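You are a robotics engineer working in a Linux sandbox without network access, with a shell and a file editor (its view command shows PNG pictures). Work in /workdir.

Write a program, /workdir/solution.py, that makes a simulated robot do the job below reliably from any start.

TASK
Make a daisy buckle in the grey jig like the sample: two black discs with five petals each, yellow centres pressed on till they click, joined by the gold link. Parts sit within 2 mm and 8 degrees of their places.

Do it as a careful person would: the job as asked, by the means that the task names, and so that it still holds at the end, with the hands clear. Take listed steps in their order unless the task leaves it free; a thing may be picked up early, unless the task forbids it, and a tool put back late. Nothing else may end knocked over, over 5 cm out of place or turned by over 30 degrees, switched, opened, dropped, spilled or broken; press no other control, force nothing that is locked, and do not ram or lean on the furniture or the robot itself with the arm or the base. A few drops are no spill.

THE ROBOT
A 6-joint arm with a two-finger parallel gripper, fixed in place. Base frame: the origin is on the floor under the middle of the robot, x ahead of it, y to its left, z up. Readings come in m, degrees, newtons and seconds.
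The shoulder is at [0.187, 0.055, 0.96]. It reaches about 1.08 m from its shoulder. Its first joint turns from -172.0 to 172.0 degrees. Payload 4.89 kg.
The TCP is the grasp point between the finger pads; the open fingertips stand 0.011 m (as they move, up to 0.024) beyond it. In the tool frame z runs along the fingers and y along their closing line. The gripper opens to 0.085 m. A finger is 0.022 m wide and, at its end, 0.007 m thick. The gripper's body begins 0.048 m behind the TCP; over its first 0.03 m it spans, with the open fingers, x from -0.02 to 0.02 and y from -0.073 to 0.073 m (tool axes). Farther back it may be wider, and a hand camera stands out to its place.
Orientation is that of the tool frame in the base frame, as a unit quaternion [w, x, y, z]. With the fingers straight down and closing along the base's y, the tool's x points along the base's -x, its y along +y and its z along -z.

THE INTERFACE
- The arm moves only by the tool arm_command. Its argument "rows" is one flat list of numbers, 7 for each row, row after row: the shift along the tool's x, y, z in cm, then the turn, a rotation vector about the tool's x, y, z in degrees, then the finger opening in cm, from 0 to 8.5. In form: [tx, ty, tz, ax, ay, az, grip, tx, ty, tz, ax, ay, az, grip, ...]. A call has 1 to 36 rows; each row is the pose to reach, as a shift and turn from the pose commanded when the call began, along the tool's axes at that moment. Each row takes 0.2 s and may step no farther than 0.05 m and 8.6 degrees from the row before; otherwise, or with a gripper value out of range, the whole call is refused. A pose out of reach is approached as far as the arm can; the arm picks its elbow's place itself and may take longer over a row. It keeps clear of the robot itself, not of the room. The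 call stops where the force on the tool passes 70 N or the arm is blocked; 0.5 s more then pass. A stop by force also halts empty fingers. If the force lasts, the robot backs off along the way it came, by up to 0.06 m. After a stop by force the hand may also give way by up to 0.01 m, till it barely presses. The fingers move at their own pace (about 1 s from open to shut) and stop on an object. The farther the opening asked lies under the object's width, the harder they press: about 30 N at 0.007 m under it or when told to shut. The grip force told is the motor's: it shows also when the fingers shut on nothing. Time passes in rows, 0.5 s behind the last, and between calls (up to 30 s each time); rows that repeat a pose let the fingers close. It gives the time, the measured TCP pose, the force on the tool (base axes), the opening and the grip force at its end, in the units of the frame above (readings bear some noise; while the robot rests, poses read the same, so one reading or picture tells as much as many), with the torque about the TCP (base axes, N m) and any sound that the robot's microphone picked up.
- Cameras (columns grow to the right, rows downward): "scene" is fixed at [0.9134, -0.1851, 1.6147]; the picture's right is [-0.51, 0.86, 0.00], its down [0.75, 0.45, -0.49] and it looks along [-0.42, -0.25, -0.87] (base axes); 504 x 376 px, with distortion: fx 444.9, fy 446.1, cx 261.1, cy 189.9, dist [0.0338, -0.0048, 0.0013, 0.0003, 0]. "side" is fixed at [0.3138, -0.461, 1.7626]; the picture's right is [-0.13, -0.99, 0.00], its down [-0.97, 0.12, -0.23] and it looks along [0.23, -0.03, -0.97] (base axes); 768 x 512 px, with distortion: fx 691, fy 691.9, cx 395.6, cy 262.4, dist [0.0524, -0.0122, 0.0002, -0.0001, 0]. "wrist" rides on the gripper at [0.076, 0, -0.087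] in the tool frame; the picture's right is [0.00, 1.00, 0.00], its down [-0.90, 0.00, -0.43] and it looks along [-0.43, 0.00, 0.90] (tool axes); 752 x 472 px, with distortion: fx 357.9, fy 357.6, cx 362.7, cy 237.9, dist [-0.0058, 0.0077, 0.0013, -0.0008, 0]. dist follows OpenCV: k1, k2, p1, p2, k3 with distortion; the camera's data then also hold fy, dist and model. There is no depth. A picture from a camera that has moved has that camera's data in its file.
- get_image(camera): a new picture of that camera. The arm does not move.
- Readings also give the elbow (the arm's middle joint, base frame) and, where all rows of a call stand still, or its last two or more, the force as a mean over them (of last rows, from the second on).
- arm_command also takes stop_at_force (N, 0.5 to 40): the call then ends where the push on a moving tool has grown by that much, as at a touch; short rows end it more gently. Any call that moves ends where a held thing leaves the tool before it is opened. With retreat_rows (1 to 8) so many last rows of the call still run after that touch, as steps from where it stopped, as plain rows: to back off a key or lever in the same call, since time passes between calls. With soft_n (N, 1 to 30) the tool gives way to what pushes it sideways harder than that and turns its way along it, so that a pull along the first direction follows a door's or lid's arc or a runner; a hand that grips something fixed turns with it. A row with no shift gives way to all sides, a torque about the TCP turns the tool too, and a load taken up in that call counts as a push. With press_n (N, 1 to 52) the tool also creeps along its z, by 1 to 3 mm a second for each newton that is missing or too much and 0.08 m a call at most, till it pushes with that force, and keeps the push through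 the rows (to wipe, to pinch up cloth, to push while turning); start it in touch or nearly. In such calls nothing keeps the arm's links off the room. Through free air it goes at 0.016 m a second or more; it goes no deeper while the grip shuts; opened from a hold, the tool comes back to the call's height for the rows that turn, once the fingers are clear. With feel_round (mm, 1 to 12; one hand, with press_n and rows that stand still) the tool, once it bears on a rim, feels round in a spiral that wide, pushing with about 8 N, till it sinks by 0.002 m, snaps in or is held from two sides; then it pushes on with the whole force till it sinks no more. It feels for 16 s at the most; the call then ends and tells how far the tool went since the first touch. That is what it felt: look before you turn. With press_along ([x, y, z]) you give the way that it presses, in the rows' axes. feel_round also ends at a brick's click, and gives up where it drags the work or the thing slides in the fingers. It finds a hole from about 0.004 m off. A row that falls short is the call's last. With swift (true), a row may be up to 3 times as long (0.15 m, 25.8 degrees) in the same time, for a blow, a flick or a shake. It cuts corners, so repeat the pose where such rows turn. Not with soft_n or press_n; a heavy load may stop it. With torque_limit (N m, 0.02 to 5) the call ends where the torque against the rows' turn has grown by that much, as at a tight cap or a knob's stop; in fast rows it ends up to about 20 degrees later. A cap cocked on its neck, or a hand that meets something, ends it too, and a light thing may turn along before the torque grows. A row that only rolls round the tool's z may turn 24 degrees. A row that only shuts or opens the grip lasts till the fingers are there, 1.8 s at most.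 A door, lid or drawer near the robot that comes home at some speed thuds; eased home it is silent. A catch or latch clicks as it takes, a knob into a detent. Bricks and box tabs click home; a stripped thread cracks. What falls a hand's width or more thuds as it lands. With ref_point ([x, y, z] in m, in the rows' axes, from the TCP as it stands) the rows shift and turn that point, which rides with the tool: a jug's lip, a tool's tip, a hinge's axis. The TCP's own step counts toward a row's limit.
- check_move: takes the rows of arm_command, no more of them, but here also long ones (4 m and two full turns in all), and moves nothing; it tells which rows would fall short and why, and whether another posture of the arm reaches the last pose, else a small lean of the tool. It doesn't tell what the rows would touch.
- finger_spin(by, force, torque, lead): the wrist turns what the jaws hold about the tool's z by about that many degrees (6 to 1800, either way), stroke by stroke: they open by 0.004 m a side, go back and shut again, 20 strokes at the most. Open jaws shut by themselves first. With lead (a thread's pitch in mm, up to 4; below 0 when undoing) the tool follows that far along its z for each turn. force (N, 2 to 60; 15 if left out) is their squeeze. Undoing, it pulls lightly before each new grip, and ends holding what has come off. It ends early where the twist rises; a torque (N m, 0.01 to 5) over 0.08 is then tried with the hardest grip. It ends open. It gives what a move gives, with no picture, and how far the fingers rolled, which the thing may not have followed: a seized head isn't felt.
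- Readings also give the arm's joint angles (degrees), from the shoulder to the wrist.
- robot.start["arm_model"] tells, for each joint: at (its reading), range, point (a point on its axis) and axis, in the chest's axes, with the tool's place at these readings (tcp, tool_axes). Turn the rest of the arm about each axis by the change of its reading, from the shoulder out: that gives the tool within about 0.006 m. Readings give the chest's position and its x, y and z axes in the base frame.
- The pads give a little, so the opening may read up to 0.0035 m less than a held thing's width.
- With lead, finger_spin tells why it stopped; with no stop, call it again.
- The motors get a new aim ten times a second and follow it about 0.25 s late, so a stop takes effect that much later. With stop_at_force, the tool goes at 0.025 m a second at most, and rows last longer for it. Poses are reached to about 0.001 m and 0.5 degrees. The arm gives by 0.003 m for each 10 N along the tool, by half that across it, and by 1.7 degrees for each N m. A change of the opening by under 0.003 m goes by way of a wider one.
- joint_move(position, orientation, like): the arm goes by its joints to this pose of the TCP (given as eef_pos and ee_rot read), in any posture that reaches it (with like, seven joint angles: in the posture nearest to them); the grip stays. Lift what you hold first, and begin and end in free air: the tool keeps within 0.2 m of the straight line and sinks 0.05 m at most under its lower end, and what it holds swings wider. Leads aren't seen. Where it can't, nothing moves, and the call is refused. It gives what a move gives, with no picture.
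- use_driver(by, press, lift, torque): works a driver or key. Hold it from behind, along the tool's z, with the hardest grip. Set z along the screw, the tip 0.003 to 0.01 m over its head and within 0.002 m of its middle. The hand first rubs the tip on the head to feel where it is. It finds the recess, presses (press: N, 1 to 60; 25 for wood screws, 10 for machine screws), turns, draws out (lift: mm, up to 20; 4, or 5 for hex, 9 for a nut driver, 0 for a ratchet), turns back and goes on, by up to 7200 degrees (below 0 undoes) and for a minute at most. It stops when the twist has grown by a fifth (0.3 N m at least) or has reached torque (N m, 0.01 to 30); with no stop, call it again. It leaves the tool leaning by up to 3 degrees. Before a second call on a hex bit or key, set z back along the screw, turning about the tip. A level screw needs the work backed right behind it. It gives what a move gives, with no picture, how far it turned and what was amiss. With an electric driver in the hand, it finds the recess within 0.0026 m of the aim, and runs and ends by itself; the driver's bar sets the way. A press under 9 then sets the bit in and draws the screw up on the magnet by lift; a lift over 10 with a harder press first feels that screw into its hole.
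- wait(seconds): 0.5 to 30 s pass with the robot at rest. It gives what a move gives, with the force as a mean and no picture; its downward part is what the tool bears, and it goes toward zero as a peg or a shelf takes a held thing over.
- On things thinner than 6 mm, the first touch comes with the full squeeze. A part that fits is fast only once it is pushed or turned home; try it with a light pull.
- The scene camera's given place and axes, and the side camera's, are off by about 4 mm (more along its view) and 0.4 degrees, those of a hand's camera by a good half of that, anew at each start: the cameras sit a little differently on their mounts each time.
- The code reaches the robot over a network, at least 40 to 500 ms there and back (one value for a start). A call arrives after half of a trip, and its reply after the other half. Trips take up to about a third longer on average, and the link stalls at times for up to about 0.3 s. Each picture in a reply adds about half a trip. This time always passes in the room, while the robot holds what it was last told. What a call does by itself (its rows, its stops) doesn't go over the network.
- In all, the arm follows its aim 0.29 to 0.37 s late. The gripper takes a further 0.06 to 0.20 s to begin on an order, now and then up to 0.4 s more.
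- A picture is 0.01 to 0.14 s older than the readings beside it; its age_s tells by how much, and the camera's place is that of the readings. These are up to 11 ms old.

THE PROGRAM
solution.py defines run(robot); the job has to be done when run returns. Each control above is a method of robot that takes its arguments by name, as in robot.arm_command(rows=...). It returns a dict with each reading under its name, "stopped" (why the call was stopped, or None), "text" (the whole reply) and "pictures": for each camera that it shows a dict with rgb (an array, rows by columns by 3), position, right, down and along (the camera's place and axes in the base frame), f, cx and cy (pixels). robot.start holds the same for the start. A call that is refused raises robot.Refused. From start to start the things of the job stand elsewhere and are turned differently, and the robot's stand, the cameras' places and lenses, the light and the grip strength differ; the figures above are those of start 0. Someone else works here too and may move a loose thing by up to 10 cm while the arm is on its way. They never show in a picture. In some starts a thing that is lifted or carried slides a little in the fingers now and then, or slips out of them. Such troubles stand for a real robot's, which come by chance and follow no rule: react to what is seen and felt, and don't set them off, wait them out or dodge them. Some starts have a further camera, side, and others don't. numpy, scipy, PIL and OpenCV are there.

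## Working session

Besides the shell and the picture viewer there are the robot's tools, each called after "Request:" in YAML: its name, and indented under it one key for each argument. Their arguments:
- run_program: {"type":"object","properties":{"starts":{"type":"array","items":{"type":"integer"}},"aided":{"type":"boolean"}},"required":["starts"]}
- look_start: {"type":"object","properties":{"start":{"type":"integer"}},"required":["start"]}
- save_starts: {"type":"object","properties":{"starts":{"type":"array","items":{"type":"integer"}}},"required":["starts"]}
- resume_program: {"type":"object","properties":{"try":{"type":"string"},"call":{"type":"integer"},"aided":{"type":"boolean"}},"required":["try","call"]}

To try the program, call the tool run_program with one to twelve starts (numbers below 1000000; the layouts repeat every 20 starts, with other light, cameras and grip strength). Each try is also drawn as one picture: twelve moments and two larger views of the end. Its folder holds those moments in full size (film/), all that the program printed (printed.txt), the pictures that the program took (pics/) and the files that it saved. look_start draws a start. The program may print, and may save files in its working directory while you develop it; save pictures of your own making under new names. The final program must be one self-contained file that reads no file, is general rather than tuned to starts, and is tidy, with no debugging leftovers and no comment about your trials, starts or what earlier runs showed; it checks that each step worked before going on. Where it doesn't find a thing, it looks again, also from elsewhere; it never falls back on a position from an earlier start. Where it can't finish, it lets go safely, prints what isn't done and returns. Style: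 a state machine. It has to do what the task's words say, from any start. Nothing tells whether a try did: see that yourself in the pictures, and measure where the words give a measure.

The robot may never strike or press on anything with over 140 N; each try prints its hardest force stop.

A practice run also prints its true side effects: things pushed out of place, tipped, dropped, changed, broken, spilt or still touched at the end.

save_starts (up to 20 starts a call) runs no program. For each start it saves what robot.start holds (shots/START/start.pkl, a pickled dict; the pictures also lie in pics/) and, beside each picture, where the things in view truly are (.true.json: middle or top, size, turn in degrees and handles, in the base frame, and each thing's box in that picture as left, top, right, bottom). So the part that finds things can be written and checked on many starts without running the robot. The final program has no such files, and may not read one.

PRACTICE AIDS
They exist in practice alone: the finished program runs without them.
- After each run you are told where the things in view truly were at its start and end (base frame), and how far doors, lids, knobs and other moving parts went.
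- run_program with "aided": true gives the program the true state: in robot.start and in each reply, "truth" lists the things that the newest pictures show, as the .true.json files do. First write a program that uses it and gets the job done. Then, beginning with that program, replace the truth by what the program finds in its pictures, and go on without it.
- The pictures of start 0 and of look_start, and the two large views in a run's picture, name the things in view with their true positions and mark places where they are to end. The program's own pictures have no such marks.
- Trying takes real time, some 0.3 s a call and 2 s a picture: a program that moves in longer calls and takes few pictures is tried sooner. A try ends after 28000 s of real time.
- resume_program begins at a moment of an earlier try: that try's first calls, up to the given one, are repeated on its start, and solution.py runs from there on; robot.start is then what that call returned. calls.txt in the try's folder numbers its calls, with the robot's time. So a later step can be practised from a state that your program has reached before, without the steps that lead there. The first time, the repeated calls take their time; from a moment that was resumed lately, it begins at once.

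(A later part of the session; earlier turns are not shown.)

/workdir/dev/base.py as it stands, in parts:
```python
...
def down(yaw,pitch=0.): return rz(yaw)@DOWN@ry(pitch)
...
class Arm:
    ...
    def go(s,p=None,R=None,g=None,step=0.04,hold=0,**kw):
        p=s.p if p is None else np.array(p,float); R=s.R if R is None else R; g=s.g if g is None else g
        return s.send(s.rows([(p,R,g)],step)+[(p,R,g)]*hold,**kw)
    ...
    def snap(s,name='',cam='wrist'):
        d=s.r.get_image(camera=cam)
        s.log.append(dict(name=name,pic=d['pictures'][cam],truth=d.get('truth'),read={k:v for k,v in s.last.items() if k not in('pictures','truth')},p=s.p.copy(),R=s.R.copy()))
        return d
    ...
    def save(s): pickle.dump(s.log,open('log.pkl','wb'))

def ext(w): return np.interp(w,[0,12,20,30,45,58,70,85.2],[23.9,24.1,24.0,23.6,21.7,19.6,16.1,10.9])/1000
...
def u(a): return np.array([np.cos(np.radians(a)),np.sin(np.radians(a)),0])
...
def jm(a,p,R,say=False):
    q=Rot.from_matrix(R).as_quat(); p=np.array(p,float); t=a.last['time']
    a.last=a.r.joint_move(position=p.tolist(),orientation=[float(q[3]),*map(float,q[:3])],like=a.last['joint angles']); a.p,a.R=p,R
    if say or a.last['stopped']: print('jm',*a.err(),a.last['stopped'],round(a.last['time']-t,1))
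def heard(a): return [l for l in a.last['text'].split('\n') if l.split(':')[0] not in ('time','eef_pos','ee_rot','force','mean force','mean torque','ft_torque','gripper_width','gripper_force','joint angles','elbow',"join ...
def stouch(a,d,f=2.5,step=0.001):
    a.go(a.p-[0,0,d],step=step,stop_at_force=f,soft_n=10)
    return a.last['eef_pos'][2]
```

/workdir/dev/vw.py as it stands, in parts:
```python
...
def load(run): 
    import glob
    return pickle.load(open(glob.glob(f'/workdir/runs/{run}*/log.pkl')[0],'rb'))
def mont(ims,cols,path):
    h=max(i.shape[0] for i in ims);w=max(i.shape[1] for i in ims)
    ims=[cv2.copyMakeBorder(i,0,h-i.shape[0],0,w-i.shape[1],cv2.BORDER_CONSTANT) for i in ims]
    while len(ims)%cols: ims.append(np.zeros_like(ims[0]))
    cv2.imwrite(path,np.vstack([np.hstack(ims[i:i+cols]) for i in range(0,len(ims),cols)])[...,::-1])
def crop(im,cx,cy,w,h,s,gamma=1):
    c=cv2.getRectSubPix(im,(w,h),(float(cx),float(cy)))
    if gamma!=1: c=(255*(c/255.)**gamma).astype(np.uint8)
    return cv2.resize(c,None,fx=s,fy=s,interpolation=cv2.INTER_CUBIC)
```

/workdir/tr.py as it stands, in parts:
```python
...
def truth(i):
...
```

```bash
cd /workdir; cat dev/cam.py dev/kin.py dev/vw.py dev/geo.py dev/ba.py; cat tr.py
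```

```text
import numpy as np, cv2
from scipy.spatial.transform import Rotation as Rot
from scipy.ndimage import map_coordinates
from scipy.optimize import least_squares
class View:
    def __init__(s,pic,fix=np.zeros(6)):
        s.rgb=np.asarray(pic['rgb']); s.p0=np.array(pic['position'],float)
        u,_,vt=np.linalg.svd(np.array([pic['right'],pic['down'],pic['along']],float).T); s.R0=u@vt
        s.f=np.array([pic['f'],pic.get('fy',pic['f'])]); s.c=np.array([pic['cx'],pic['cy']]); s.d=np.array(pic.get('dist',np.zeros(5)),float)
        s.img=s.rgb.astype(np.float32); s.set(fix)
    def set(s,fix):
        s.p=s.p0+s.R0@fix[:3]; s.R=s.R0@Rot.from_rotvec(fix[3:6]).as_matrix(); return s
    def proj(s,P):
        q=(np.asarray(P,float)-s.p)@s.R; x=q[...,0]/q[...,2]; y=q[...,1]/q[...,2]
        k1,k2,p1,p2,k3=s.d; r2=x*x+y*y; g=1+r2*(k1+r2*(k2+r2*k3))
        return np.stack([x*g+2*p1*x*y+p2*(r2+2*x*x),y*g+p1*(r2+2*y*y)+2*p2*x*y],-1)*s.f+s.c
    def ray(s,uv):
        K=np.array([[s.f[0],0,s.c[0]],[0,s.f[1],s.c[1]],[0,0,1]])
        uv=np.asarray(uv,float); n=cv2.undistortPoints(uv.reshape(-1,1,2),K,s.d).reshape(uv.shape)
        return np.concatenate([n,np.ones(n.shape[:-1]+(1,))],-1)@s.R.T
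    def hit(s,uv,z):
        d=s.ray(uv); return s.p+d*((z-s.p[2])/d[...,2])[...,None]
    def sample(s,uv,img=None):
        img=s.img if img is None else img
        uv=np.asarray(uv,np.float32); sh=uv.shape[:-1]
        m=uv.reshape(-1,sh[-1],2)
        return cv2.remap(img,m,None,cv2.INTER_CUBIC,borderMode=cv2.BORDER_REPLICATE).reshape(sh+img.shape[2:])
    def rect(s,c,yaw,hw,hh,res,ax=None):
        a=np.radians(yaw); ex=np.array([np.cos(a),np.sin(a),0]); ey=np.array([np.sin(a),-np.cos(a),0])
        if ax is not None: ex,ey=ax
        X,Y=np.meshgrid(np.arange(-hw,hw+res/2,res),np.arange(-hh,hh+res/2,res))
        return np.clip(s.sample(s.proj(np.asarray(c)+X[...,None]*ex+Y[...,None]*ey)),0,255).astype(np.uint8)
import numpy as np
from scipy.spatial.transform import Rotation as Rot
class Kin:
    def __init__(s,start):
        m=start['arm_model']; idx=[i for i,a in enumerate(m['axis']) if np.linalg.norm(a)>0.5]
        C=np.array(start['chest axes']).T; c=np.array(start['chest position'])
        s.idx=idx
        s.at=np.array(m['at'])[idx]; s.rng=np.array(m['range'])[idx]
        s.pt=np.array(m['point'])[idx]@C.T+c; s.ax=np.array(m['axis'])[idx]@C.T; s.ax/=np.linalg.norm(s.ax,axis=1)[:,None]
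        s.tcp=C@np.array(m['tcp'])+c; s.R=C@np.array(m['tool_axes']).T
    def fk(s,q):
        R=np.eye(3);t=np.zeros(3);P=[];A=[]
        for i in range(6):
            P.append(R@s.pt[i]+t);A.append(R@s.ax[i])
            Q=Rot.from_rotvec(s.ax[i]*np.radians(q[i]-s.at[i])).as_matrix()
            t=R@(s.pt[i]-Q@s.pt[i])+t;R=R@Q
        return R@s.tcp+t,R@s.R,np.array(P),np.array(A)
    def ik(s,p,R,q):
        q=np.array(q,float)
        for it in range(60):
            x,Q,P,A=s.fk(q)
            e=np.r_[p-x,0.3*Rot.from_matrix(R@Q.T).as_rotvec()]
            if np.linalg.norm(e)<1e-5: return q
            J=np.vstack([np.cross(A,x-P).T,0.3*A.T])
            d=np.degrees(np.linalg.solve(J.T@J+1e-5*np.eye(6),J.T@e)); d*=min(1,25/np.abs(d).max())
            q=np.clip(q+d,s.rng[:,0],s.rng[:,1])
        return None
import pickle,cv2,numpy as np,sys
def load(run): 
    import glob
    return pickle.load(open(glob.glob(f'/workdir/runs/{run}*/log.pkl')[0],'rb'))
def mont(ims,cols,path):
    h=max(i.shape[0] for i in ims);w=max(i.shape[1] for i in ims)
    ims=[cv2.copyMakeBorder(i,0,h-i.shape[0],0,w-i.shape[1],cv2.BORDER_CONSTANT) for i in ims]
    while len(ims)%cols: ims.append(np.zeros_like(ims[0]))
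    cv2.imwrite(path,np.vstack([np.hstack(ims[i:i+cols]) for i in range(0,len(ims),cols)])[...,::-1])
def crop(im,cx,cy,w,h,s,gamma=1):
    c=cv2.getRectSubPix(im,(w,h),(float(cx),float(cy)))
    if gamma!=1: c=(255*(c/255.)**gamma).astype(np.uint8)
    return cv2.resize(c,None,fx=s,fy=s,interpolation=cv2.INTER_CUBIC)
from cam import *; from vw import *
FIX={'004':np.r_[np.array([1.38,2.71,-1.25])/1000,np.radians([-0.172,-0.135,-0.033])],'005':np.r_[np.array([-2.38,0.08,-0.73])/1000,np.radians([-0.174,0.05,-0.087])]}
def grid(im,res,step=0.005,gamma=1):
    im=(255*(im/255.)**gamma).astype(np.uint8).copy(); h,w=im.shape[:2]; n=step/res
    for k in range(-40,41):
        for j in range(-40,41):
            cv2.circle(im,(int(round((w-1)/2+k*n)),int(round((h-1)/2+j*n))),2 if k==0 or j==0 else 1,(255,0,0),-1)
    return im
def edgefit(model,x0,views,reach=(4,2,1.5),img=None,verbose=True,free=None):
    x=np.array(x0,float); free=np.arange(len(x)) if free is None else np.array(free)
    for r in reach:
        obs=[]
        P,Tn=model(x)
        for v in views:
            uv=v.proj(P); t=v.proj(P+1e-4*Tn)-uv; t/=np.linalg.norm(t,axis=1)[:,None]; n=t[:,::-1]*[1,-1]
            s=np.arange(-r-1,r+1.01,0.25)
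            I=np.log(v.img+8) if img is None else img(v)
            pr=sum(v.sample(uv[:,None]+s[None,:,None]*n[:,None]+k*t[:,None],I) for k in(-1,0,1))/3
            g=np.linalg.norm((pr[:,4:]-pr[:,:-4]).reshape(len(P),len(s)-4,-1),axis=2); ss=s[2:-2]
            k=g[:,1:-1].argmax(1)+1; i=np.arange(len(P)); a,b,c=g[i,k-1],g[i,k],g[i,k+1]
            ok=(b>=a)&(b>=c)&(uv[:,0]>5)&(uv[:,0]<745)&(uv[:,1]>5)&((uv[:,1]<280)|(abs(uv[:,0]-363)<115)&(uv[:,1]<440))
            off=ss[k]+0.25*np.clip((a-c)/(2*(a-2*b+c)-1e-9),-1,1)
            obs.append((uv+off[:,None]*n,n,ok*np.minimum(b/0.3,1)))
        def res(y):
            z=x.copy(); z[free]=y; P,_=model(z)
            return np.concatenate([((v.proj(P)-q)*n).sum(1)*w for v,(q,n,w) in zip(views,obs)])
        o=least_squares(res,x[free],loss='cauchy',f_scale=0.3); x[free]=o.x
    if verbose: print(np.round(x,2), 'rms',np.sqrt(np.mean(o.fun[o.fun!=0]**2)).round(3))
    return x
def poly(pts,z,step=1.0,closed=True,trim=0.7):
    pts=np.array(pts,float); P=[];T=[]
    for a,b in zip(pts,np.roll(pts,-1,0)) if closed else zip(pts[:-1],pts[1:]):
        n=step; l=np.linalg.norm(b-a); t=(b-a)/l
        for s in np.linspace(trim/l,1-trim/l,n): P.append([*(a+(b-a)*s),z]); T.append([*t,0])
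    return np.array(P),np.array(T)
def arc(c,r,z,a0=0,a1=360,n=36):
    a=np.radians(np.linspace(a0,a1,n,endpoint=False))
    return np.c_[c[0]+r*np.cos(a),c[1]+r*np.sin(a),0*a+z],np.c_[-np.sin(a),np.cos(a),0*a]
def place(parts,x,y,yaw):
    P=np.vstack([p for p,t in parts]);T=np.vstack([t for p,t in parts]); R=Rot.from_euler('z',yaw,degrees=True).as_matrix()
    return (P@R.T+[x,y,750])/1000,T@R.T
def draw(v,P,s=4,pad=15,gamma=0.7):
    uv=v.proj(P); lo=np.floor(uv.min(0)-pad); hi=np.ceil(uv.max(0)+pad); w,h=(hi-lo).astype(int)+1
    im=crop(v.rgb,*(lo+hi)/2,int(w),int(h),s,gamma)
    for q in (uv-lo+0.5)*s-0.5: cv2.circle(im,tuple(np.round(q).astype(int)),1,(255,0,0),-1)
    return im
# hand-eye from table texture
from cam import *; from vw import *
import sys
L=load(sys.argv[1]); L=[e for e in L if e['name']!='sample']
V=[View(e['pic']) for e in L]
def tex(v,c,fix,z):
    v.set(fix); r=v.rect([c[0],c[1],z],0,0.012,0.012,0.0003).astype(np.float32)
    return r
pts=[(x,y) for x in np.arange(0.44,0.76,0.02) for y in np.arange(-0.66,0.0,0.02)]
fix=np.zeros(6); z=0.75
for it in range(3):
  obs=[]
  for c in pts:
    ok=[]
    for i,v in enumerate(V):
        v.set(fix)
        if (np.array([*c,z])-v.p)@v.R[:,2]<0.05 or np.linalg.norm(np.array([*c,z])-v.p)>0.23: continue
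        uv=v.proj([*c,z])
        if not(50<uv[0]<700 and 50<uv[1]<245): continue
        r=tex(v,c,fix,z); rb=r[...,0]/(r[...,2]+1); gb=r[...,1]/(r[...,0]+1)
        if rb.min()<1.2 or rb.max()>2.3 or r[...,0].min()<60: continue
        g=np.log(r[...,1]+5); g=cv2.GaussianBlur(g,(0,0),1.5)-cv2.GaussianBlur(g,(0,0),8)
        ok.append((i,g))
    for a in range(len(ok)):
      for b in range(a):
        m=cv2.matchTemplate(ok[a][1],ok[b][1][12:-12,12:-12],cv2.TM_CCOEFF_NORMED); _,mx,_,(u,w)=cv2.minMaxLoc(m)
        if mx<0.8 or min(u,w)<1 or max(u,w)>23: continue
        du=(m[w,u-1]-m[w,u+1])/2/(m[w,u-1]-2*mx+m[w,u+1])
        dw=(m[w-1,u]-m[w+1,u])/2/(m[w-1,u]-2*mx+m[w+1,u])
        Pa=np.array([c[0]+(u+du-12)*.0003,c[1]-(w+dw-12)*.0003,z])
        obs.append((ok[a][0],V[ok[a][0]].proj(Pa),ok[b][0],V[ok[b][0]].proj([*c,z])))
  def res(x):
    for v in V: v.set(x[:6])
    return np.concatenate([(V[a].hit(ua,x[6])-V[b].hit(ub,x[6]))[:2]*[1000,300] for a,ua,b,ub in obs])
  o=least_squares(res,np.r_[fix,z],loss='soft_l1',f_scale=0.1,x_scale=[1e-3]*7); fix,z=o.x[:6],o.x[6]
  print(len(obs),np.round(fix[:3]*1000,2),np.round(np.degrees(fix[3:]),3),z,np.median(np.abs(o.fun.reshape(-1,2)),0))
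import json,pickle,numpy as np
def truth(i):
    T={}
    import os
    for c in ['side','scene','wrist']:
        f=f'shots/{i}/pics/000_{c}.true.json'
        if not os.path.exists(f): continue
        for t in json.load(open(f))['things']:
            T[(t['name'],tuple(t['centre']))]=t
    return list(T.values())
```

View /workdir/start0/pics/000_scene.png

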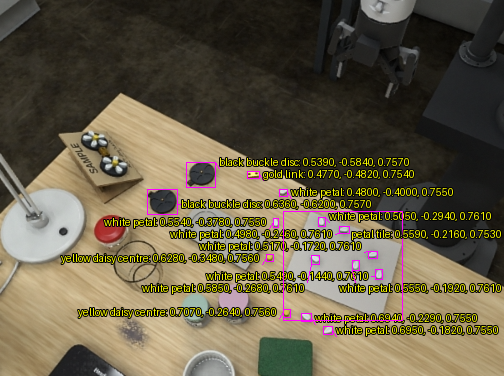

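```bash
cd /workdir; cat > /tmp/m.py <<'E'
import pickle,cv2,numpy as np,sys
sys.path.insert(0,'dev')
from vw import *
ims=[]
for i in range(0,6):
    s=pickle.load(open(f'shots/{i}/start.pkl','rb')); ims.append(np.asarray(s['pictures']['scene']['rgb']))
    print(i,list(s['pictures']),s['eef_pos'])
mont(ims,3,'v/a.png')
E
python3 /tmp/m.py; python3 - <<'E'
import pickle
s=pickle.load(open('/workdir/shots/0/start.pkl','rb'))
print(s.keys())
import sys; sys.path.insert(0,'/workdir')
import os; os.chdir('/workdir')
from tr import truth
for t in truth(0): print(t)
E
```

```text
0 ['scene', 'wrist', 'side'] [0.3455, -0.322, 1.0249]
1 ['scene', 'wrist', 'side'] [0.3869, -0.257, 0.9952]
2 ['scene', 'wrist', 'side'] [0.417, -0.1511, 1.0382]
3 ['scene', 'wrist', 'side'] [0.5989, -0.0914, 1.0847]
4 ['scene', 'wrist', 'side'] [0.5817, 0.0976, 1.0032]
5 ['scene', 'wrist', 'side'] [0.5526, 0.0927, 1.0165]
dict_keys(['stopped', 'text', 'time', 'eef_pos', 'ee_rot', 'force', 'ft_torque', 'gripper_width', 'gripper_force', 'joint angles', 'elbow', 'chest position', 'chest axes', 'pictures', 'arm_model'])
{'name': 'black buckle disc', 'centre': [0.539, -0.584, 0.757], 'size': [0.069, 0.058, 0.014], 'yaw': -16.0, 'tilt': 0, 'foot_top_z': [0.75, 0.764], 'box': [123, 283, 176, 331]}
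{'name': 'white petal', 'centre': [0.517, -0.172, 0.761], 'size': [0.018, 0.012, 0.01], 'yaw': 140.0, 'tilt': 0, 'foot_top_z': [0.756, 0.766], 'box': [481, 289, 488, 303]}
{'name': 'white petal', 'centre': [0.498, -0.246, 0.761], 'size': [0.018, 0.012, 0.01], 'yaw': 128.0, 'tilt': 0, 'foot_top_z': [0.756, 0.766], 'box': [421, 274, 437, 289]}
{'name': 'white petal', 'centre': [0.505, -0.294, 0.761], 'size': [0.018, 0.012, 0.01], 'yaw': 32.0, 'tilt': 0, 'foot_top_z': [0.756, 0.766], 'box': [381, 279, 393, 295]}
{'name': 'white petal', 'centre': [0.48, -0.4, 0.755], 'size': [0.018, 0.012, 0.01], 'yaw': -38.0, 'tilt': 0, 'foot_top_z': [0.75, 0.76], 'box': [289, 259, 301, 274]}
{'name': 'white petal', 'centre': [0.549, -0.144, 0.761], 'size': [0.018, 0.012, 0.01], 'yaw': 14.0, 'tilt': 0, 'foot_top_z': [0.756, 0.766]}
{'name': 'black buckle disc', 'centre': [0.636, -0.62, 0.757], 'size': [0.069, 0.058, 0.014], 'yaw': -90.0, 'tilt': 0, 'foot_top_z': [0.75, 0.764], 'box': [114, 349, 145, 372]}
{'name': 'white petal', 'centre': [0.555, -0.192, 0.761], 'size': [0.018, 0.012, 0.01], 'yaw': 10.0, 'tilt': 0, 'foot_top_z': [0.756, 0.766], 'box': [463, 313, 474, 329]}
{'name': 'white petal', 'centre': [0.585, -0.268, 0.761], 'size': [0.018, 0.012, 0.01], 'yaw': 90.0, 'tilt': 0, 'foot_top_z': [0.756, 0.766], 'box': [398, 335, 413, 347]}
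{'name': 'white petal', 'centre': [0.554, -0.378, 0.755], 'size': [0.018, 0.012, 0.01], 'yaw': 41.0, 'tilt': 0, 'foot_top_z': [0.75, 0.76], 'box': [312, 311, 324, 325]}
{'name': 'white petal', 'centre': [0.695, -0.182, 0.755], 'size': [0.018, 0.012, 0.01], 'yaw': 151.0, 'tilt': 0, 'foot_top_z': [0.75, 0.76], 'box': [456, 391, 468, 405]}
{'name': 'white petal', 'centre': [0.694, -0.229, 0.755], 'size': [0.018, 0.012, 0.01], 'yaw': 90.0, 'tilt': 0, 'foot_top_z': [0.75, 0.76], 'box': [422, 392, 436, 403]}
{'name': 'gold link', 'centre': [0.477, -0.482, 0.754], 'size': [0.026, 0.013, 0.009], 'yaw': 128.0, 'tilt': 0, 'foot_top_z': [0.75, 0.759], 'box': [212, 252, 237, 275]}
{'name': 'yellow daisy centre', 'centre': [0.707, -0.264, 0.756], 'size': [0.013, 0.013, 0.012], 'yaw': 98.0, 'tilt': 0, 'foot_top_z': [0.75, 0.762], 'box': [398, 398, 408, 411]}
{'name': 'yellow daisy centre', 'centre': [0.628, -0.348, 0.756], 'size': [0.013, 0.013, 0.012], 'yaw': -2.0, 'tilt': 0, 'foot_top_z': [0.75, 0.762], 'box': [338, 357, 348, 369]}
{'name': 'petal tile', 'centre': [0.559, -0.216, 0.753], 'size': [0.2, 0.165, 0.006], 'yaw': -81.0, 'tilt': 0, 'foot_top_z': [0.75, 0.756], 'box': [359, 251, 533, 377]}
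```

View /workdir/v/a.png

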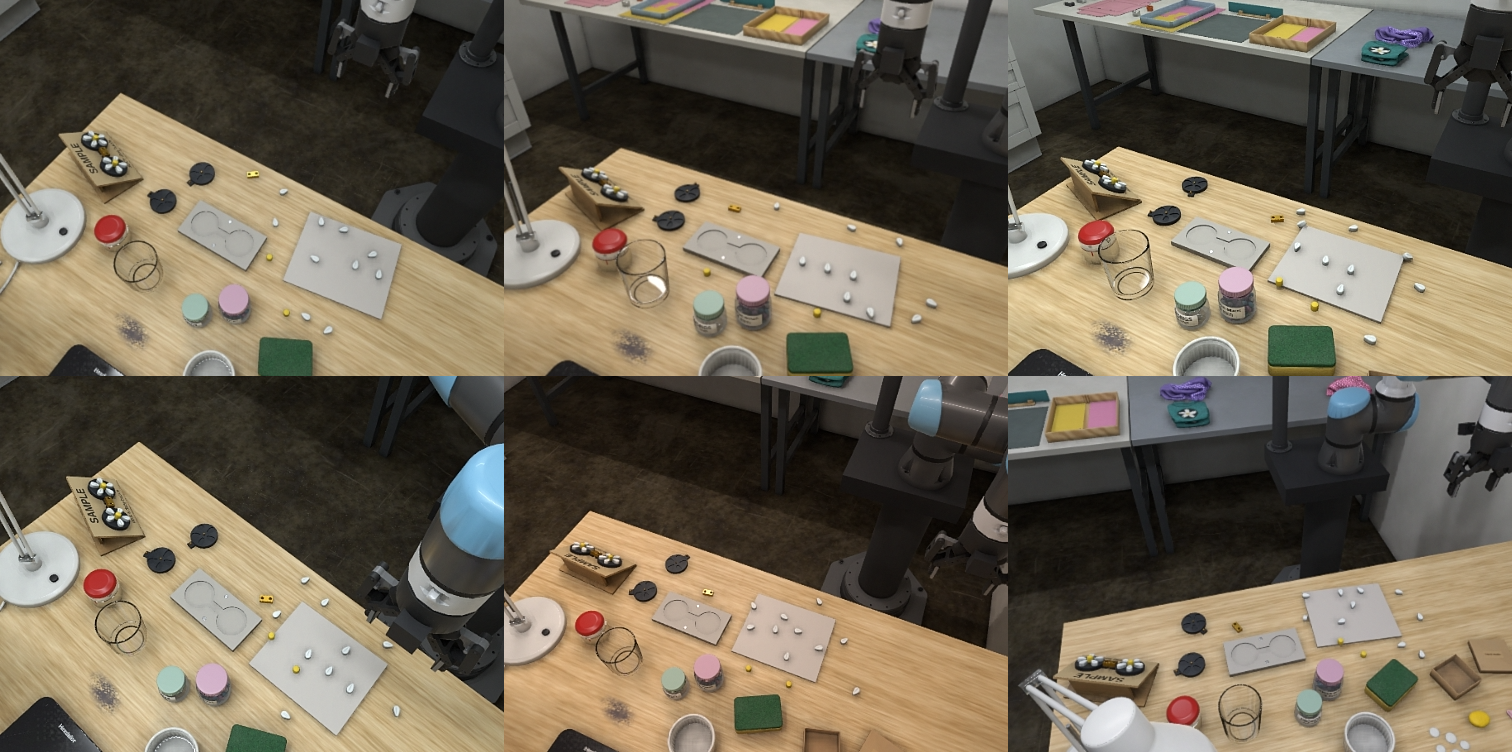

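```bash
cd /workdir; python3 - <<'E'
import pickle,numpy as np
s=pickle.load(open('/workdir/shots/0/start.pkl','rb'))
print(np.asarray(s['pictures']['scene']['rgb']).mean((0,1)))
E
cat > dev/e8.py <<'E'
def near(d,name,p):
    c=[t for t in d['truth'] if t['name']==name]
    return min(c,key=lambda t:np.hypot(t['centre'][0]-p[0],t['centre'][1]-p[1]))
def run(robot):
    a=Arm(robot); m=np.asarray(robot.start['pictures']['scene']['rgb']).mean((0,1)); print(m)
    J=np.array([0.63561,-0.45973,0]); jy=90.06
    def disc(D,dy,side):
        z=0.754+ext(58)
        jm(a,D+Z*0.85,down(dy),1); a.go(g=6.8)
        for k in range(3):
            jm(a,D+Z*(z+0.025),down(dy),1); a.snap('disc pre')
            t=near(a.r.get_image(camera='scene'),'black buckle disc',D); D2=np.array([*t['centre'][:2],0])-0.0055*u(t['yaw'])
            if np.linalg.norm(D2-D)<0.0015: break
            print('moved',t); D,dy=D2,t['yaw']
        jm(a,D+Z*z,down(dy),1); a.go(g=5.0)
        a.go(a.p+Z*0.03,soft_n=10)
        P=J+0.043*u(jy)*side; R=down(jy-180 if side>0 else jy)
        jm(a,P+Z*(z+0.03),R,1); jm(a,P+Z*(z+0.0125),R,1); a.snap('disc over')
        print('disc h',stouch(a,0.008)-z,heard(a)); a.go(g=6.6); a.go(a.p+Z*0.03,soft_n=10); a.snap('disc done')
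        print(near(a.r.get_image(camera='scene'),'black buckle disc',P))
        return P
    P=disc(np.array([0.53443,-0.5820,0]),-15.74,1)
    if np.abs(m-MEAN0).max()<0.7:
        Q=np.array([0.5542,-0.378,0]); qy=40.25; z=0.7535+ext(12); off=0.006
        jm(a,Q+off*u(qy)+Z*0.81,down(qy),1); a.go(g=2.2); jm(a,Q+off*u(qy)+Z*z,down(qy),1)
        a.go(g=0.6); print(a.last['gripper_width'],a.last['gripper_force'])
        a.go(a.p+Z*0.035,soft_n=10); a.snap('pet held')
        ry_=jy-72; S=P+(0.0171+off)*u(ry_); R=down(ry_); jm(a,S+Z*a.p[2],R)
        for d in [(0,0),(0,.5),(0,1),(0,1.5),(0,2),(0,-.5),(0,-1),(0,-1.5),(0,-2),(.5,0),(1,0),(1.5,0),(2,0),(-.5,0),(-1,0),(-1.5,0),(-2,0),(0,0)]:
            T=S+(d[0]*u(ry_)+d[1]*u(ry_+90))/1000
            jm(a,T+Z*(z+0.0178),R); h=stouch(a,0.006)-z; e=np.array(a.last['eef_pos'])-S
            print(d,'h',round(h*1000,1),'at',round(e@u(ry_)*1000,1),round(e@u(ry_+90)*1000,1),a.last['force'],heard(a))
            if d==(0,0): a.snap('pet %s'%(d,))
        a.go(g=1.6); a.go(a.p+Z*0.02,soft_n=10); a.snap('pet done')
    else:
        C=np.array([0.628,-0.348,0]); z=0.7555+ext(13)
        jm(a,C+Z*0.81,down(-30)); a.go(g=2.2); jm(a,C+Z*z,down(-30)); a.snap('c pre'); a.go(g=0.7); print(a.last['gripper_width'],a.last['gripper_force'],a.last['eef_pos'],z)
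        a.go(a.p+Z*0.035,soft_n=10); a.snap('c held'); jm(a,P+Z*a.p[2],down(-30)); jm(a,P+Z*(z+0.024),a.R); a.snap('c over')
        print(stouch(a,0.012,3)-z); a.snap('c touch')
        for i in range(14):
            a.go(a.p-Z*0.001,hold=1,soft_n=10); print(round(a.last['eef_pos'][2]-z,4),a.last['force'],a.last['gripper_width'],heard(a))
            if a.last['force'][2]>30: break
        a.snap('c pressed')
        a.go(g=2.0); a.go(a.p+Z*0.02,soft_n=10); a.snap('c done')
        disc(np.array([0.636,-0.6145,0]),-90,-1)
        L=np.array([0.47753,-0.48172,0]); ly=128.28-180; z=0.752+ext(13)
        jm(a,L+Z*0.81,down(ly)); a.go(g=2.2); jm(a,L+Z*z,down(ly)); a.snap('l pre'); a.go(g=0.7); print(a.last['gripper_width'],a.last['gripper_force'],a.last['eef_pos'],z)
        a.go(a.p+Z*0.04,soft_n=10); jm(a,J+Z*a.p[2],down(jy-180)); jm(a,J+Z*(z+0.024),a.R); a.snap('l over')
        print(stouch(a,0.016,3)-z,heard(a)); a.snap('l touch')
        for i in range(6):
            a.go(a.p-Z*0.001,hold=1,soft_n=10); print(round(a.last['eef_pos'][2]-z,4),a.last['force'],a.last['gripper_width'],heard(a))
        a.go(g=2.0); a.go(a.p+Z*0.03,soft_n=10); a.snap('l done')
    a.save()
E
python3 - <<'E'
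import pickle,numpy as np
s=pickle.load(open('/workdir/shots/0/start.pkl','rb'))
m=np.asarray(s['pictures']['scene']['rgb']).mean((0,1))
open('/workdir/dev/e8.py','a').write('MEAN0=np.array(%s)\n'%m.round(2).tolist())
E
cat dev/base.py dev/e8.py > solution.py
```

```text
[108.26027419  99.34276849  81.02827909]
```

Request:
run_program:
  starts: [0,20]
  aided: true

```text
start 0: the program ran to its end; ended at 95 s after 64 calls; force stops 0; side effects: none; picture: runs/012_start0/film.png
truly, at the start (base frame, m): black buckle disc middle [0.539, -0.584, 0.757], turned -16.0 degrees; white petal middle [0.517, -0.172, 0.761], turned 140.0 degrees; white petal middle [0.498, -0.246, 0.761], turned 128.0 degrees; white petal middle [0.505, -0.294, 0.761], turned 32.0 degrees; white petal middle [0.48, -0.4, 0.755], turned -38.0 degrees; white petal middle [0.549, -0.144, 0.761], turned 14.0 degrees; black buckle disc middle [0.636, -0.62, 0.757], turned -90.0 degrees; white petal middle [0.555, -0.192, 0.761], turned 10.0 degrees; white petal middle [0.585, -0.268, 0.761], turned 90.0 degrees; white petal middle [0.554, -0.378, 0.755], turned 41.0 degrees; white petal middle [0.695, -0.182, 0.755], turned 151.0 degrees; white petal middle [0.694, -0.229, 0.755], turned 90.0 degrees; gold link middle [0.477, -0.482, 0.754], turned 128.0 degrees; yellow daisy centre middle [0.707, -0.264, 0.756], turned 98.0 degrees; yellow daisy centre middle [0.628, -0.348, 0.756], turned -2.0 degrees; petal tile middle [0.559, -0.216, 0.753], turned -81.0 degrees
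truly, at the end (base frame, m): black buckle disc middle [0.635, -0.423, 0.765], turned -90.0 degrees; white petal middle [0.517, -0.172, 0.761], turned 140.0 degrees; white petal middle [0.498, -0.246, 0.761], turned 128.0 degrees; white petal middle [0.505, -0.294, 0.761], turned 32.0 degrees; white petal middle [0.48, -0.4, 0.755], turned -38.0 degrees; white petal middle [0.549, -0.144, 0.761], turned 14.0 degrees; black buckle disc middle [0.636, -0.62, 0.757], turned -90.0 degrees; white petal middle [0.555, -0.192, 0.761], turned 10.0 degrees; white petal middle [0.585, -0.268, 0.761], turned 90.0 degrees; white petal middle [0.651, -0.412, 0.769], turned 19.0 degrees; white petal middle [0.695, -0.182, 0.755], turned 151.0 degrees; white petal middle [0.694, -0.229, 0.755], turned 90.0 degrees; gold link middle [0.477, -0.482, 0.754], turned 128.0 degrees; yellow daisy centre middle [0.707, -0.264, 0.756], turned 98.0 degrees; yellow daisy centre middle [0.628, -0.348, 0.756], turned -2.0 degrees; bead jar lid middle [0.75, -0.352, 0.816], turned 82.0 degrees
truly, parts that move: dial turns from 0 (shut) to 355 (open) degrees: 0 at the start, 0 to 0 on the way, 0 at the end
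line, as far along as the tool got"]
STOP stopped in row 4: the force on the tool changed by as much as was aske
(0.5, 0) h 17.2 at 0.2 -0.6 [-0.4, -0.1, 0.7] ["stopped in row 4: the force on the tool changed by as much as was asked; the commanded pose now lies on the row's line, as far along as the tool got"]
STOP stopped in row 4: the force on the tool changed by as much as was aske
(1, 0) h 17.0 at 1.2 -0.1 [-0.3, -0.5, 0.7] ["stopped in row 4: the force on the tool changed by as much as was asked; the commanded pose now lies on the row's line, as far along as the tool got"]
STOP stopped in row 4: the force on the tool changed by as much as was aske
(1.5, 0) h 17.0 at 1.0 -0.0 [-0.5, 0.3, 1.2] ["stopped in row 4: the force on the tool changed by as much as was asked; the commanded pose now lies on the row's line, as far along as the tool got"]
STOP stopped in row 4: the force on the tool changed by as much as was aske
(2, 0) h 17.1 at 2.1 -0.1 [-0.6, 0.2, 0.5] ["stopped in row 4: the force on the tool changed by as much as was asked; the commanded pose now lies on the row's line, as far along as the tool got"]
STOP stopped in row 6: the force on the tool changed by as much as was aske
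(-0.5, 0) h 14.3 at -0.4 0.0 [0.0, 0.1, 0.6] ["stopped in row 6: the force on the tool changed by as much as was asked; the commanded pose now lies on the row's line, as far along as the tool got"]
STOP stopped in row 6: the force on the tool changed by as much as was aske
(-1, 0) h 14.2 at -0.5 0.0 [-0.1, 0.0, 1.1] ["stopped in row 6: the force on the tool changed by as much as was asked; the commanded pose now lies on the row's line, as far along as the tool got"]
STOP stopped in row 5: the force on the tool changed by as much as was aske
(-1.5, 0) h 15.2 at -1.4 -0.3 [0.9, 0.0, 0.2] ["stopped in row 5: the force on the tool changed by as much as was asked; the commanded pose now lies on the row's line, as far along as the tool got"]
STOP stopped in row 6: the force on the tool changed by as much as was aske
(-2, 0) h 15.2 at -1.2 -0.3 [0.3, 0.6, -0.6] ["stopped in row 6: the force on the tool changed by as much as was asked; the commanded pose now lies on the row's line, as far along as the tool got"]
STOP stopped in row 6: the force on the tool changed by as much as was aske
(0, 0) h 14.3 at -0.3 -0.1 [-0.5, 0.0, 1.0] ["stopped in row 6: the force on the tool changed by as much as was asked; the commanded pose now lies on the row's line, as far along as the tool got"]

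start 20: the program ran to its end; ended at 97 s after 82 calls; force stops 0; side effects: none; picture: runs/012_start20/film.png
truly, at the start (base frame, m): black buckle disc middle [0.539, -0.584, 0.757], turned -16.0 degrees; white petal middle [0.517, -0.172, 0.761], turned 140.0 degrees; white petal middle [0.498, -0.246, 0.761], turned 128.0 degrees; white petal middle [0.505, -0.294, 0.761], turned 32.0 degrees; white petal middle [0.48, -0.4, 0.755], turned -38.0 degrees; white petal middle [0.549, -0.144, 0.761], turned 14.0 degrees; black buckle disc middle [0.636, -0.62, 0.757], turned -90.0 degrees; white petal middle [0.555, -0.192, 0.761], turned 10.0 degrees; white petal middle [0.585, -0.268, 0.761], turned 90.0 degrees; white petal middle [0.554, -0.378, 0.755], turned 41.0 degrees; white petal middle [0.695, -0.182, 0.755], turned 151.0 degrees; white petal middle [0.694, -0.229, 0.755], turned 90.0 degrees; gold link middle [0.477, -0.482, 0.754], turned 128.0 degrees; yellow daisy centre middle [0.707, -0.264, 0.756], turned 98.0 degrees; yellow daisy centre middle [0.628, -0.348, 0.756], turned -2.0 degrees; gift box lid middle [0.765, 0.025, 0.756], turned 76.0 degrees
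truly, at the end (base frame, m): black buckle disc middle [0.636, -0.423, 0.765], turned -90.0 degrees; white petal middle [0.517, -0.172, 0.761], turned 140.0 degrees; white petal middle [0.498, -0.246, 0.761], turned 128.0 degrees; white petal middle [0.505, -0.294, 0.761], turned 32.0 degrees; white petal middle [0.48, -0.4, 0.755], turned -38.0 degrees; white petal middle [0.549, -0.144, 0.761], turned 14.0 degrees; black buckle disc middle [0.636, -0.498, 0.765], turned 90.0 degrees; white petal middle [0.555, -0.192, 0.761], turned 10.0 degrees; white petal middle [0.585, -0.268, 0.761], turned 90.0 degrees; white petal middle [0.554, -0.378, 0.755], turned 41.0 degrees; white petal middle [0.695, -0.182, 0.755], turned 151.0 degrees; white petal middle [0.694, -0.229, 0.755], turned 90.0 degrees; gold link middle [0.636, -0.46, 0.767], turned 90.0 degrees; yellow daisy centre middle [0.707, -0.264, 0.756], turned 98.0 degrees; yellow daisy centre middle [0.636, -0.417, 0.773], turned -3.0 degrees; bead jar lid middle [0.75, -0.352, 0.816], turned 82.0 degrees
truly, parts that move: dial turns from 0 (shut) to 355 (open) degrees: 0 at the start, 0 to 0 on the way, 0 at the end
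[100.43768997  85.44618056  63.73234866]
jm [0.87 0.3  0.4 ] [-0.23  0.03  0.11] None 2.8
jm [ 0.07 -0.3   0.  ] [-0.11  0.02  0.11] None 1.0
jm [-0.23  0.2  -0.1 ] [-0.11  0.02  0.11] None 1.5
jm [0.54 0.23 0.  ] [ 0.   -0.32  0.26] None 2.7
jm [ 0.04  0.03 -0.2 ] [ 0.   -0.16  0.26] None 1.0
STOP stopped in row 4: the force on the tool changed by as much as was aske
disc h 0.010800000000000032 ["stopped in row 4: the force on the tool changed by as much as was asked; the commanded pose now lies on the row's line, as far along as the tool got"]
{'name': 'black buckle disc', 'centre': [0.636, -0.422, 0.767], 'size': [0.069, 0.058, 0.014], 'yaw': -90.0, 'tilt': 3, 'foot_top_z': [0.758, 0.776]}
0.0128 27.4 [0.6288, -0.3479, 0.7798] 0.7795875
STOP stopped in row 10: the force on the tool changed by as much as was ask
0.017312500000000064
0.0173 [0.4, -0.5, 1.8] 0.0128 []
0.0172 [-0.8, 1.1, 5.2] 0.0128 []
0.0172 [-1.4, -0.3, 6.5] 0.0128 []
0.0172 [-2.0, 1.3, 9.1] 0.0128 []
0.0172 [-1.0, 2.2, 11.0] 0.0128 []
0.0172 [-3.3, 1.4, 12.6] 0.0128 []
0.0172 [-2.3, 2.8, 14.3] 0.0128 []
0.0171 [-1.5, 1.3, 16.7] 0.0128 []
0.0171 [-3.4, 4.4, 18.8] 0.0128 []
0.0171 [-1.9, 1.4, 21.2] 0.0128 []
0.0167 [-3.6, 3.6, 22.2] 0.0128 []
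0.0166 [-1.6, 2.6, 22.3] 0.0128 []
0.0165 [-2.3, 2.6, 25.3] 0.0128 []
0.0163 [-3.0, 3.0, 26.9] 0.0128 []
jm [0.  0.  0.4] [ 0.16  0.   -0.  ] None 3.0
jm [ 0.1  0.1 -0.3] [ 0.16  0.   -0.  ] None 1.0
jm [ 0.4 -0.1  0.6] [ 0.16  0.   -0.  ] None 1.4
jm [ 0.04 -0.37  0.5 ] [-0.08 -0.08 -0.22] None 4.4
jm [ 0.04 -0.27  0.4 ] [-0.08 -0.08  0.1 ] None 0.9
STOP stopped in row 6: the force on the tool changed by as much as was aske
disc h 0.008400000000000074 ["stopped in row 6: the force on the tool changed by as much as was asked; the commanded pose now lies on the row's line, as far along as the tool got"]
{'name': 'black buckle disc', 'centre': [0.636, -0.498, 0.765], 'size': [0.069, 0.058, 0.014], 'yaw': 90.0, 'tilt': 0, 'foot_top_z': [0.758, 0.772]}
0.0131 43.3 [0.4773, -0.482, 0.7759] 0.7760875
STOP stopped in row 14: the force on the tool changed by as much as was ask
0.012812500000000004 ["stopped in row 14: the force on the tool changed by as much as was asked; the commanded pose now lies on the row's line, as far along as the tool got"]
0.0128 [0.1, -0.2, 3.6] 0.0129 []
0.0128 [-0.1, 0.2, 4.7] 0.0129 []
0.0127 [-1.2, 0.7, 7.2] 0.0129 []
0.0127 [-2.3, 1.5, 9.2] 0.0129 []
0.0127 [-2.3, 2.5, 11.3] 0.0129 []
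0.0127 [-1.8, 2.0, 13.1] 0.0129 []
```

```bash
cd /workdir; grep -v STOP runs/012_start0/printed.txt | cut -c1-90; cat > /tmp/m.py <<'E'
import sys; sys.path.insert(0,'/workdir/dev')
from vw import *
L=load('012_start20'); print([e['name'] for e in L])
ims=[crop(np.asarray(e['pic']['rgb']),363,300,260,260,2,0.7) for e in L if e['name'][0] in 'cl' or e['name']=='disc done']
mont(ims[:12],4,'/workdir/v/a.png')
E
python3 /tmp/m.py
```

```text
[108.26027419  99.34276849  81.02827909]
jm [ 0.07 -0.1  -0.8 ] [ 0.16  0.32 -0.13] None 2.1
jm [-0.03 -0.2   0.1 ] [ 0.05  0.34 -0.13] None 1.3
jm [ 0.17  0.   -0.2 ] [ 0.03  0.23 -0.13] None 2.6
jm [ 0.04 -0.07 -0.2 ] [-0.16 -0.    0.26] None 2.9
jm [ 0.14 -0.17 -0.1 ] [-0.16 -0.    0.26] None 1.4
disc h 0.008099999999999996 ["stopped in row 8: the force on the tool changed by as much a
{'name': 'black buckle disc', 'centre': [0.636, -0.422, 0.765], 'size': [0.069, 0.058, 0.0
jm [0.32 0.02 0.5 ] [ 0.08 -0.22 -0.01] None 4.9
jm [ 0.62 -0.18  0.1 ] [ 0.08 -0.22 -0.01] None 1.3
0.012 17.6
(0, 0) h 15.8 at 0.2 0.2 [-0.3, 0.3, 0.4] ["stopped in row 5: the force on the tool change
(0, 0.5) h 15.7 at -0.1 0.8 [0.6, 0.2, 0.2] ["stopped in row 5: the force on the tool chan
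(0, 1) h 14.2 at 0.2 0.8 [0.1, 0.7, 0.4] ["stopped in row 6: the force on the tool changed
(0, 1.5) h 14.4 at 0.0 1.4 [0.9, 0.8, 0.4] ["stopped in row 6: the force on the tool chang
(0, 2) h 14.3 at -0.2 1.5 [0.1, 0.6, -0.3] ["stopped in row 6: the force on the tool chang
(0, -0.5) h 16.9 at 0.3 -0.3 [0.3, -0.5, 0.6] ["stopped in row 4: the force on the tool ch
(0, -1) h 17.3 at 0.2 -1.5 [0.1, -0.2, 0.8] ["stopped in row 4: the force on the tool chan
(0, -1.5) h 17.3 at 0.2 -1.3 [-0.9, 0.4, 1.4] ["stopped in row 4: the force on the tool ch
(0, -2) h 17.1 at 0.4 -1.4 [-0.1, -0.2, 0.6] ["stopped in row 4: the force on the tool cha
(0.5, 0) h 17.2 at 0.2 -0.6 [-0.4, -0.1, 0.7] ["stopped in row 4: the force on the tool ch
(1, 0) h 17.0 at 1.2 -0.1 [-0.3, -0.5, 0.7] ["stopped in row 4: the force on the tool chan
(1.5, 0) h 17.0 at 1.0 -0.0 [-0.5, 0.3, 1.2] ["stopped in row 4: the force on the tool cha
(2, 0) h 17.1 at 2.1 -0.1 [-0.6, 0.2, 0.5] ["stopped in row 4: the force on the tool chang
(-0.5, 0) h 14.3 at -0.4 0.0 [0.0, 0.1, 0.6] ["stopped in row 6: the force on the tool cha
(-1, 0) h 14.2 at -0.5 0.0 [-0.1, 0.0, 1.1] ["stopped in row 6: the force on the tool chan
(-1.5, 0) h 15.2 at -1.4 -0.3 [0.9, 0.0, 0.2] ["stopped in row 5: the force on the tool ch
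(-2, 0) h 15.2 at -1.2 -0.3 [0.3, 0.6, -0.6] ["stopped in row 6: the force on the tool cha
(0, 0) h 14.3 at -0.3 -0.1 [-0.5, 0.0, 1.0] ["stopped in row 6: the force on the tool chan
['disc pre', 'disc over', 'disc done', 'c pre', 'c held', 'c over', 'c touch', 'c pressed', 'c done', 'disc pre', 'disc over', 'disc done', 'l pre', 'l over', 'l touch', 'l done']
```

View /workdir/v/a.png

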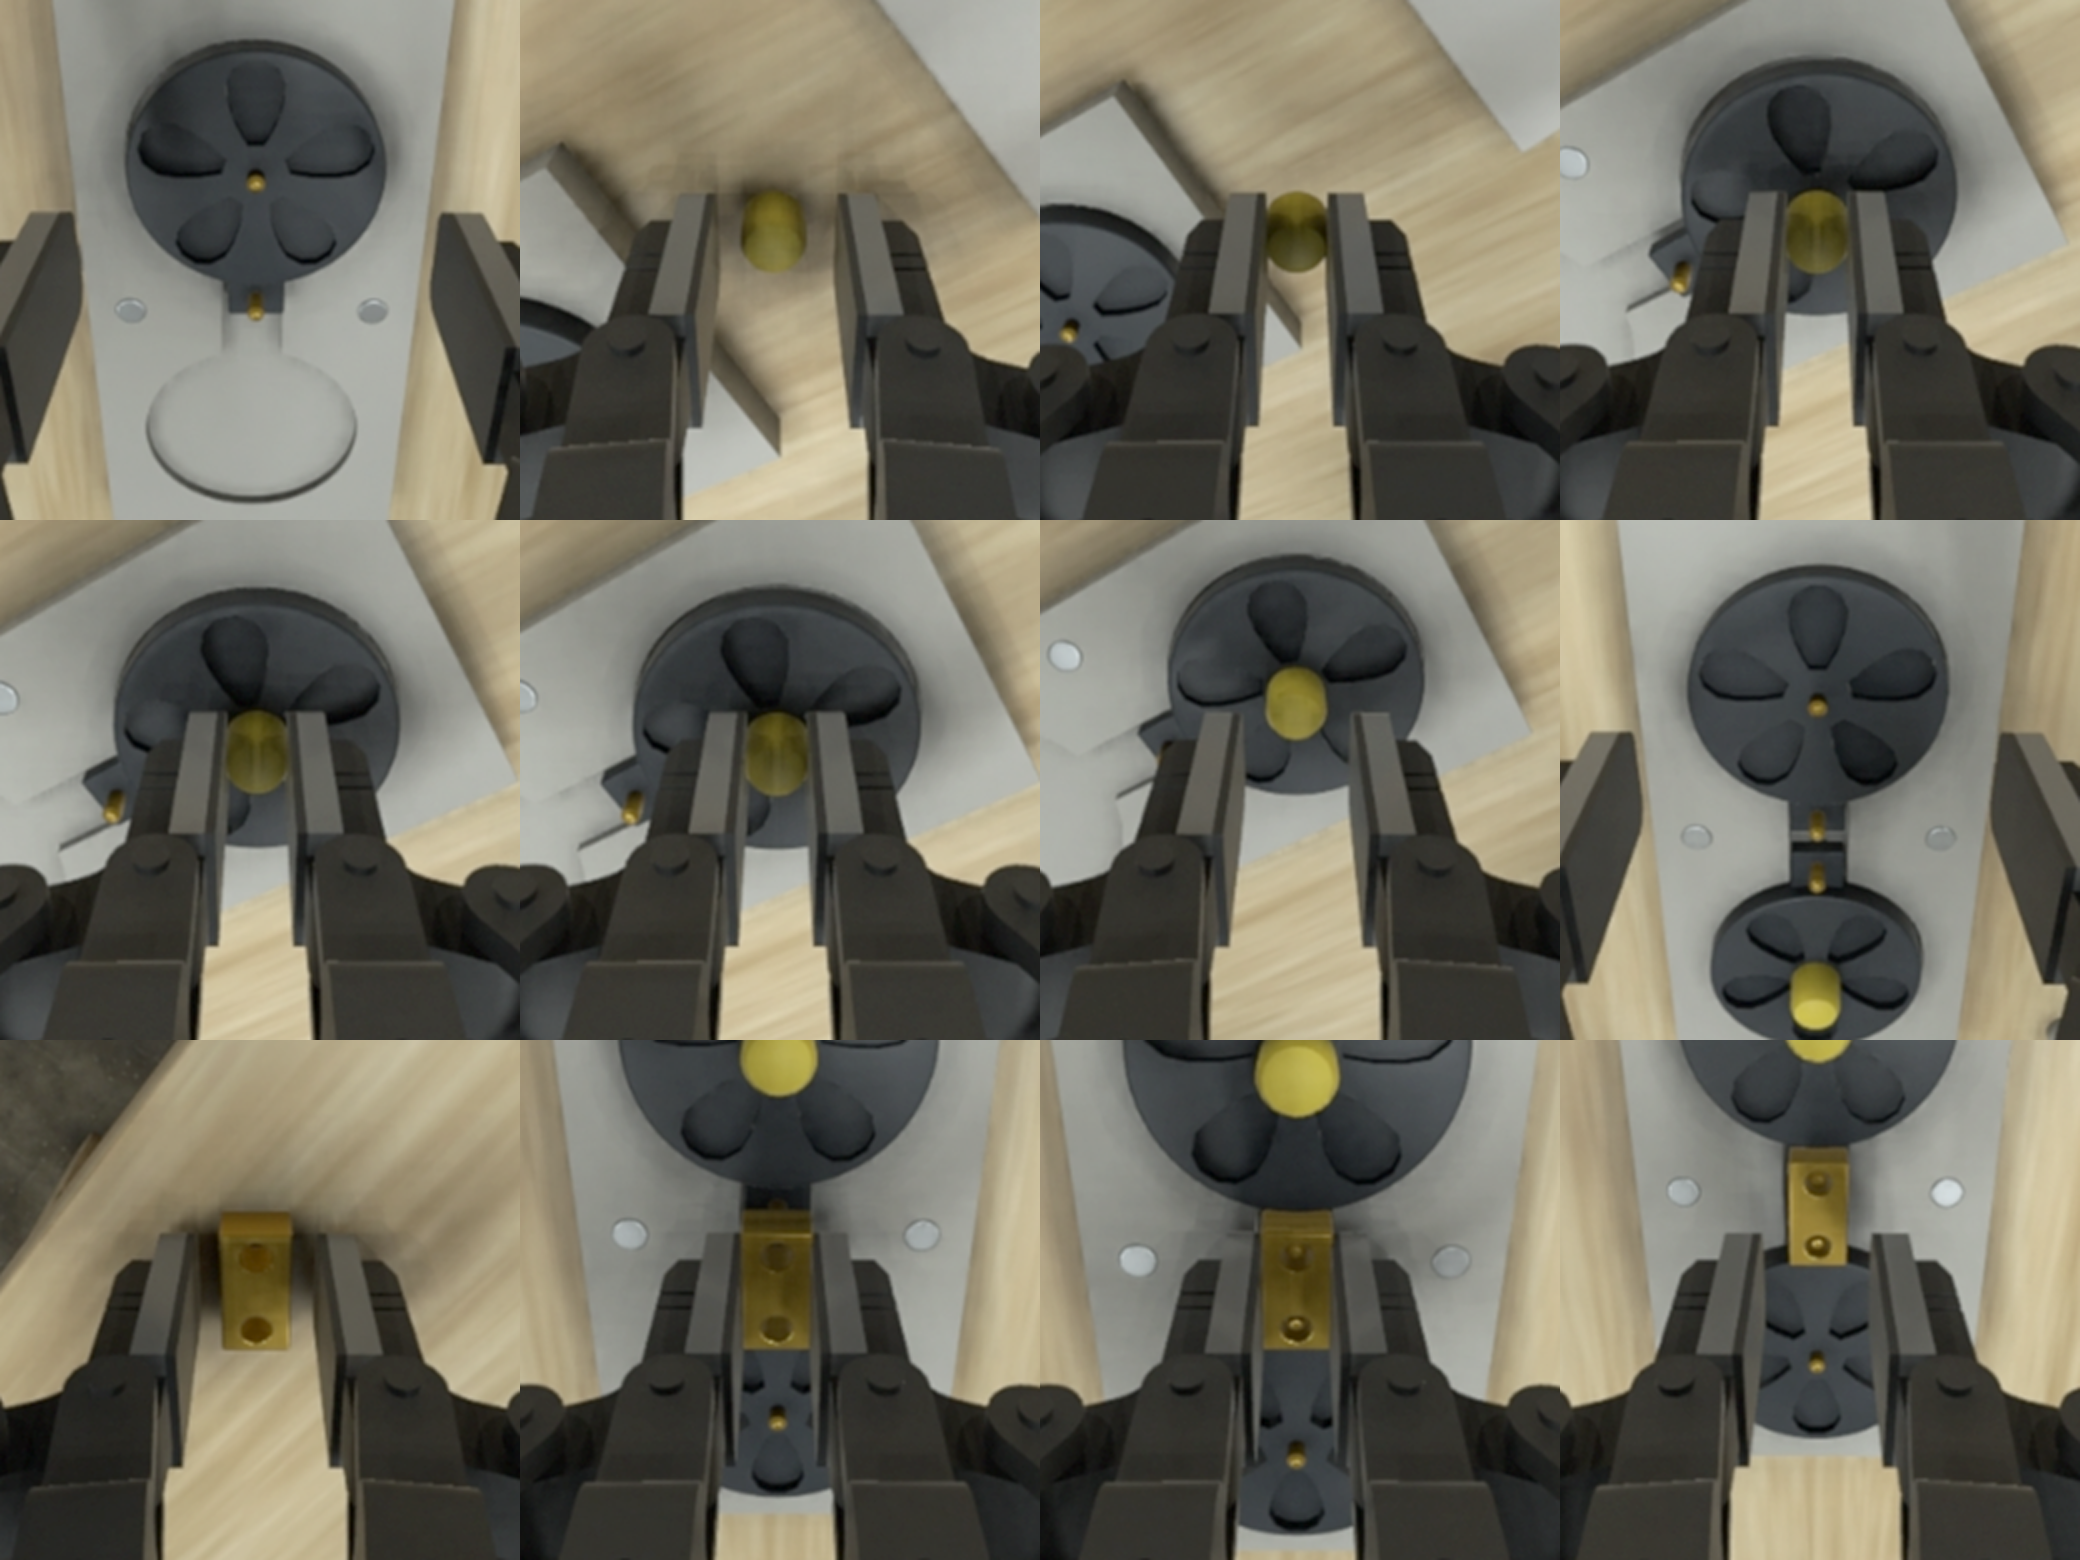

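```bash
cd /workdir; tail -3 runs/012_start20/calls.txt | cut -c1-200; grep -n . runs/012_start0/calls.txt | cut -c1-110 | sed -n 15,30p; grep -i -c click runs/012_start20/calls.txt
cat > dev/e9.py <<'E'
def run(robot):
    a=Arm(robot); a.g=2.0
    if 'eef_pos' not in a.last: a.last=robot.wait(seconds=0.5)
    J=np.array([0.63561,-0.45973,0]); jy=90.06; P=J+0.043*u(jy)
    a.go(g=0); z=0.779+ext(0)
    jm(a,P+Z*(z+0.02),a.R); jm(a,P+Z*(z+0.004),a.R); a.snap('over')
    print(stouch(a,0.008,3)-z,heard(a)); a.snap('touch')
    for f in (10,20,25,30,35,40,45,52):
        a.go(hold=5,press_n=f); print(f,round(a.last['eef_pos'][2]-z,4),a.last['eef_pos'],a.last['force'],heard(a))
        a.p=np.array(a.last['eef_pos'])
    print(a.last['text'])
    a.go(a.p+Z*0.04); a.snap('done'); a.save()
E
cat dev/base.py dev/e9.py > solution.py
```

```text
80 96.2 s arm_command
81 97.1 s arm_command
82 97.3 s get_image
15:15 21.4 s get_image
16:16 21.9 s get_image
17:17 25.9 s joint_move
18:18 27.8 s arm_command
19:19 29.1 s joint_move
20:20 31.4 s arm_command
21:21 32.7 s arm_command
22:22 33.0 s get_image
23:23 35.0 s joint_move
24:24 36.3 s joint_move
25:25 38.1 s arm_command
26:26 38.5 s get_image
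27:27 40.0 s joint_move
28:28 41.8 s arm_command
29:29 43.1 s joint_move
30:30 45.1 s arm_command
0
```

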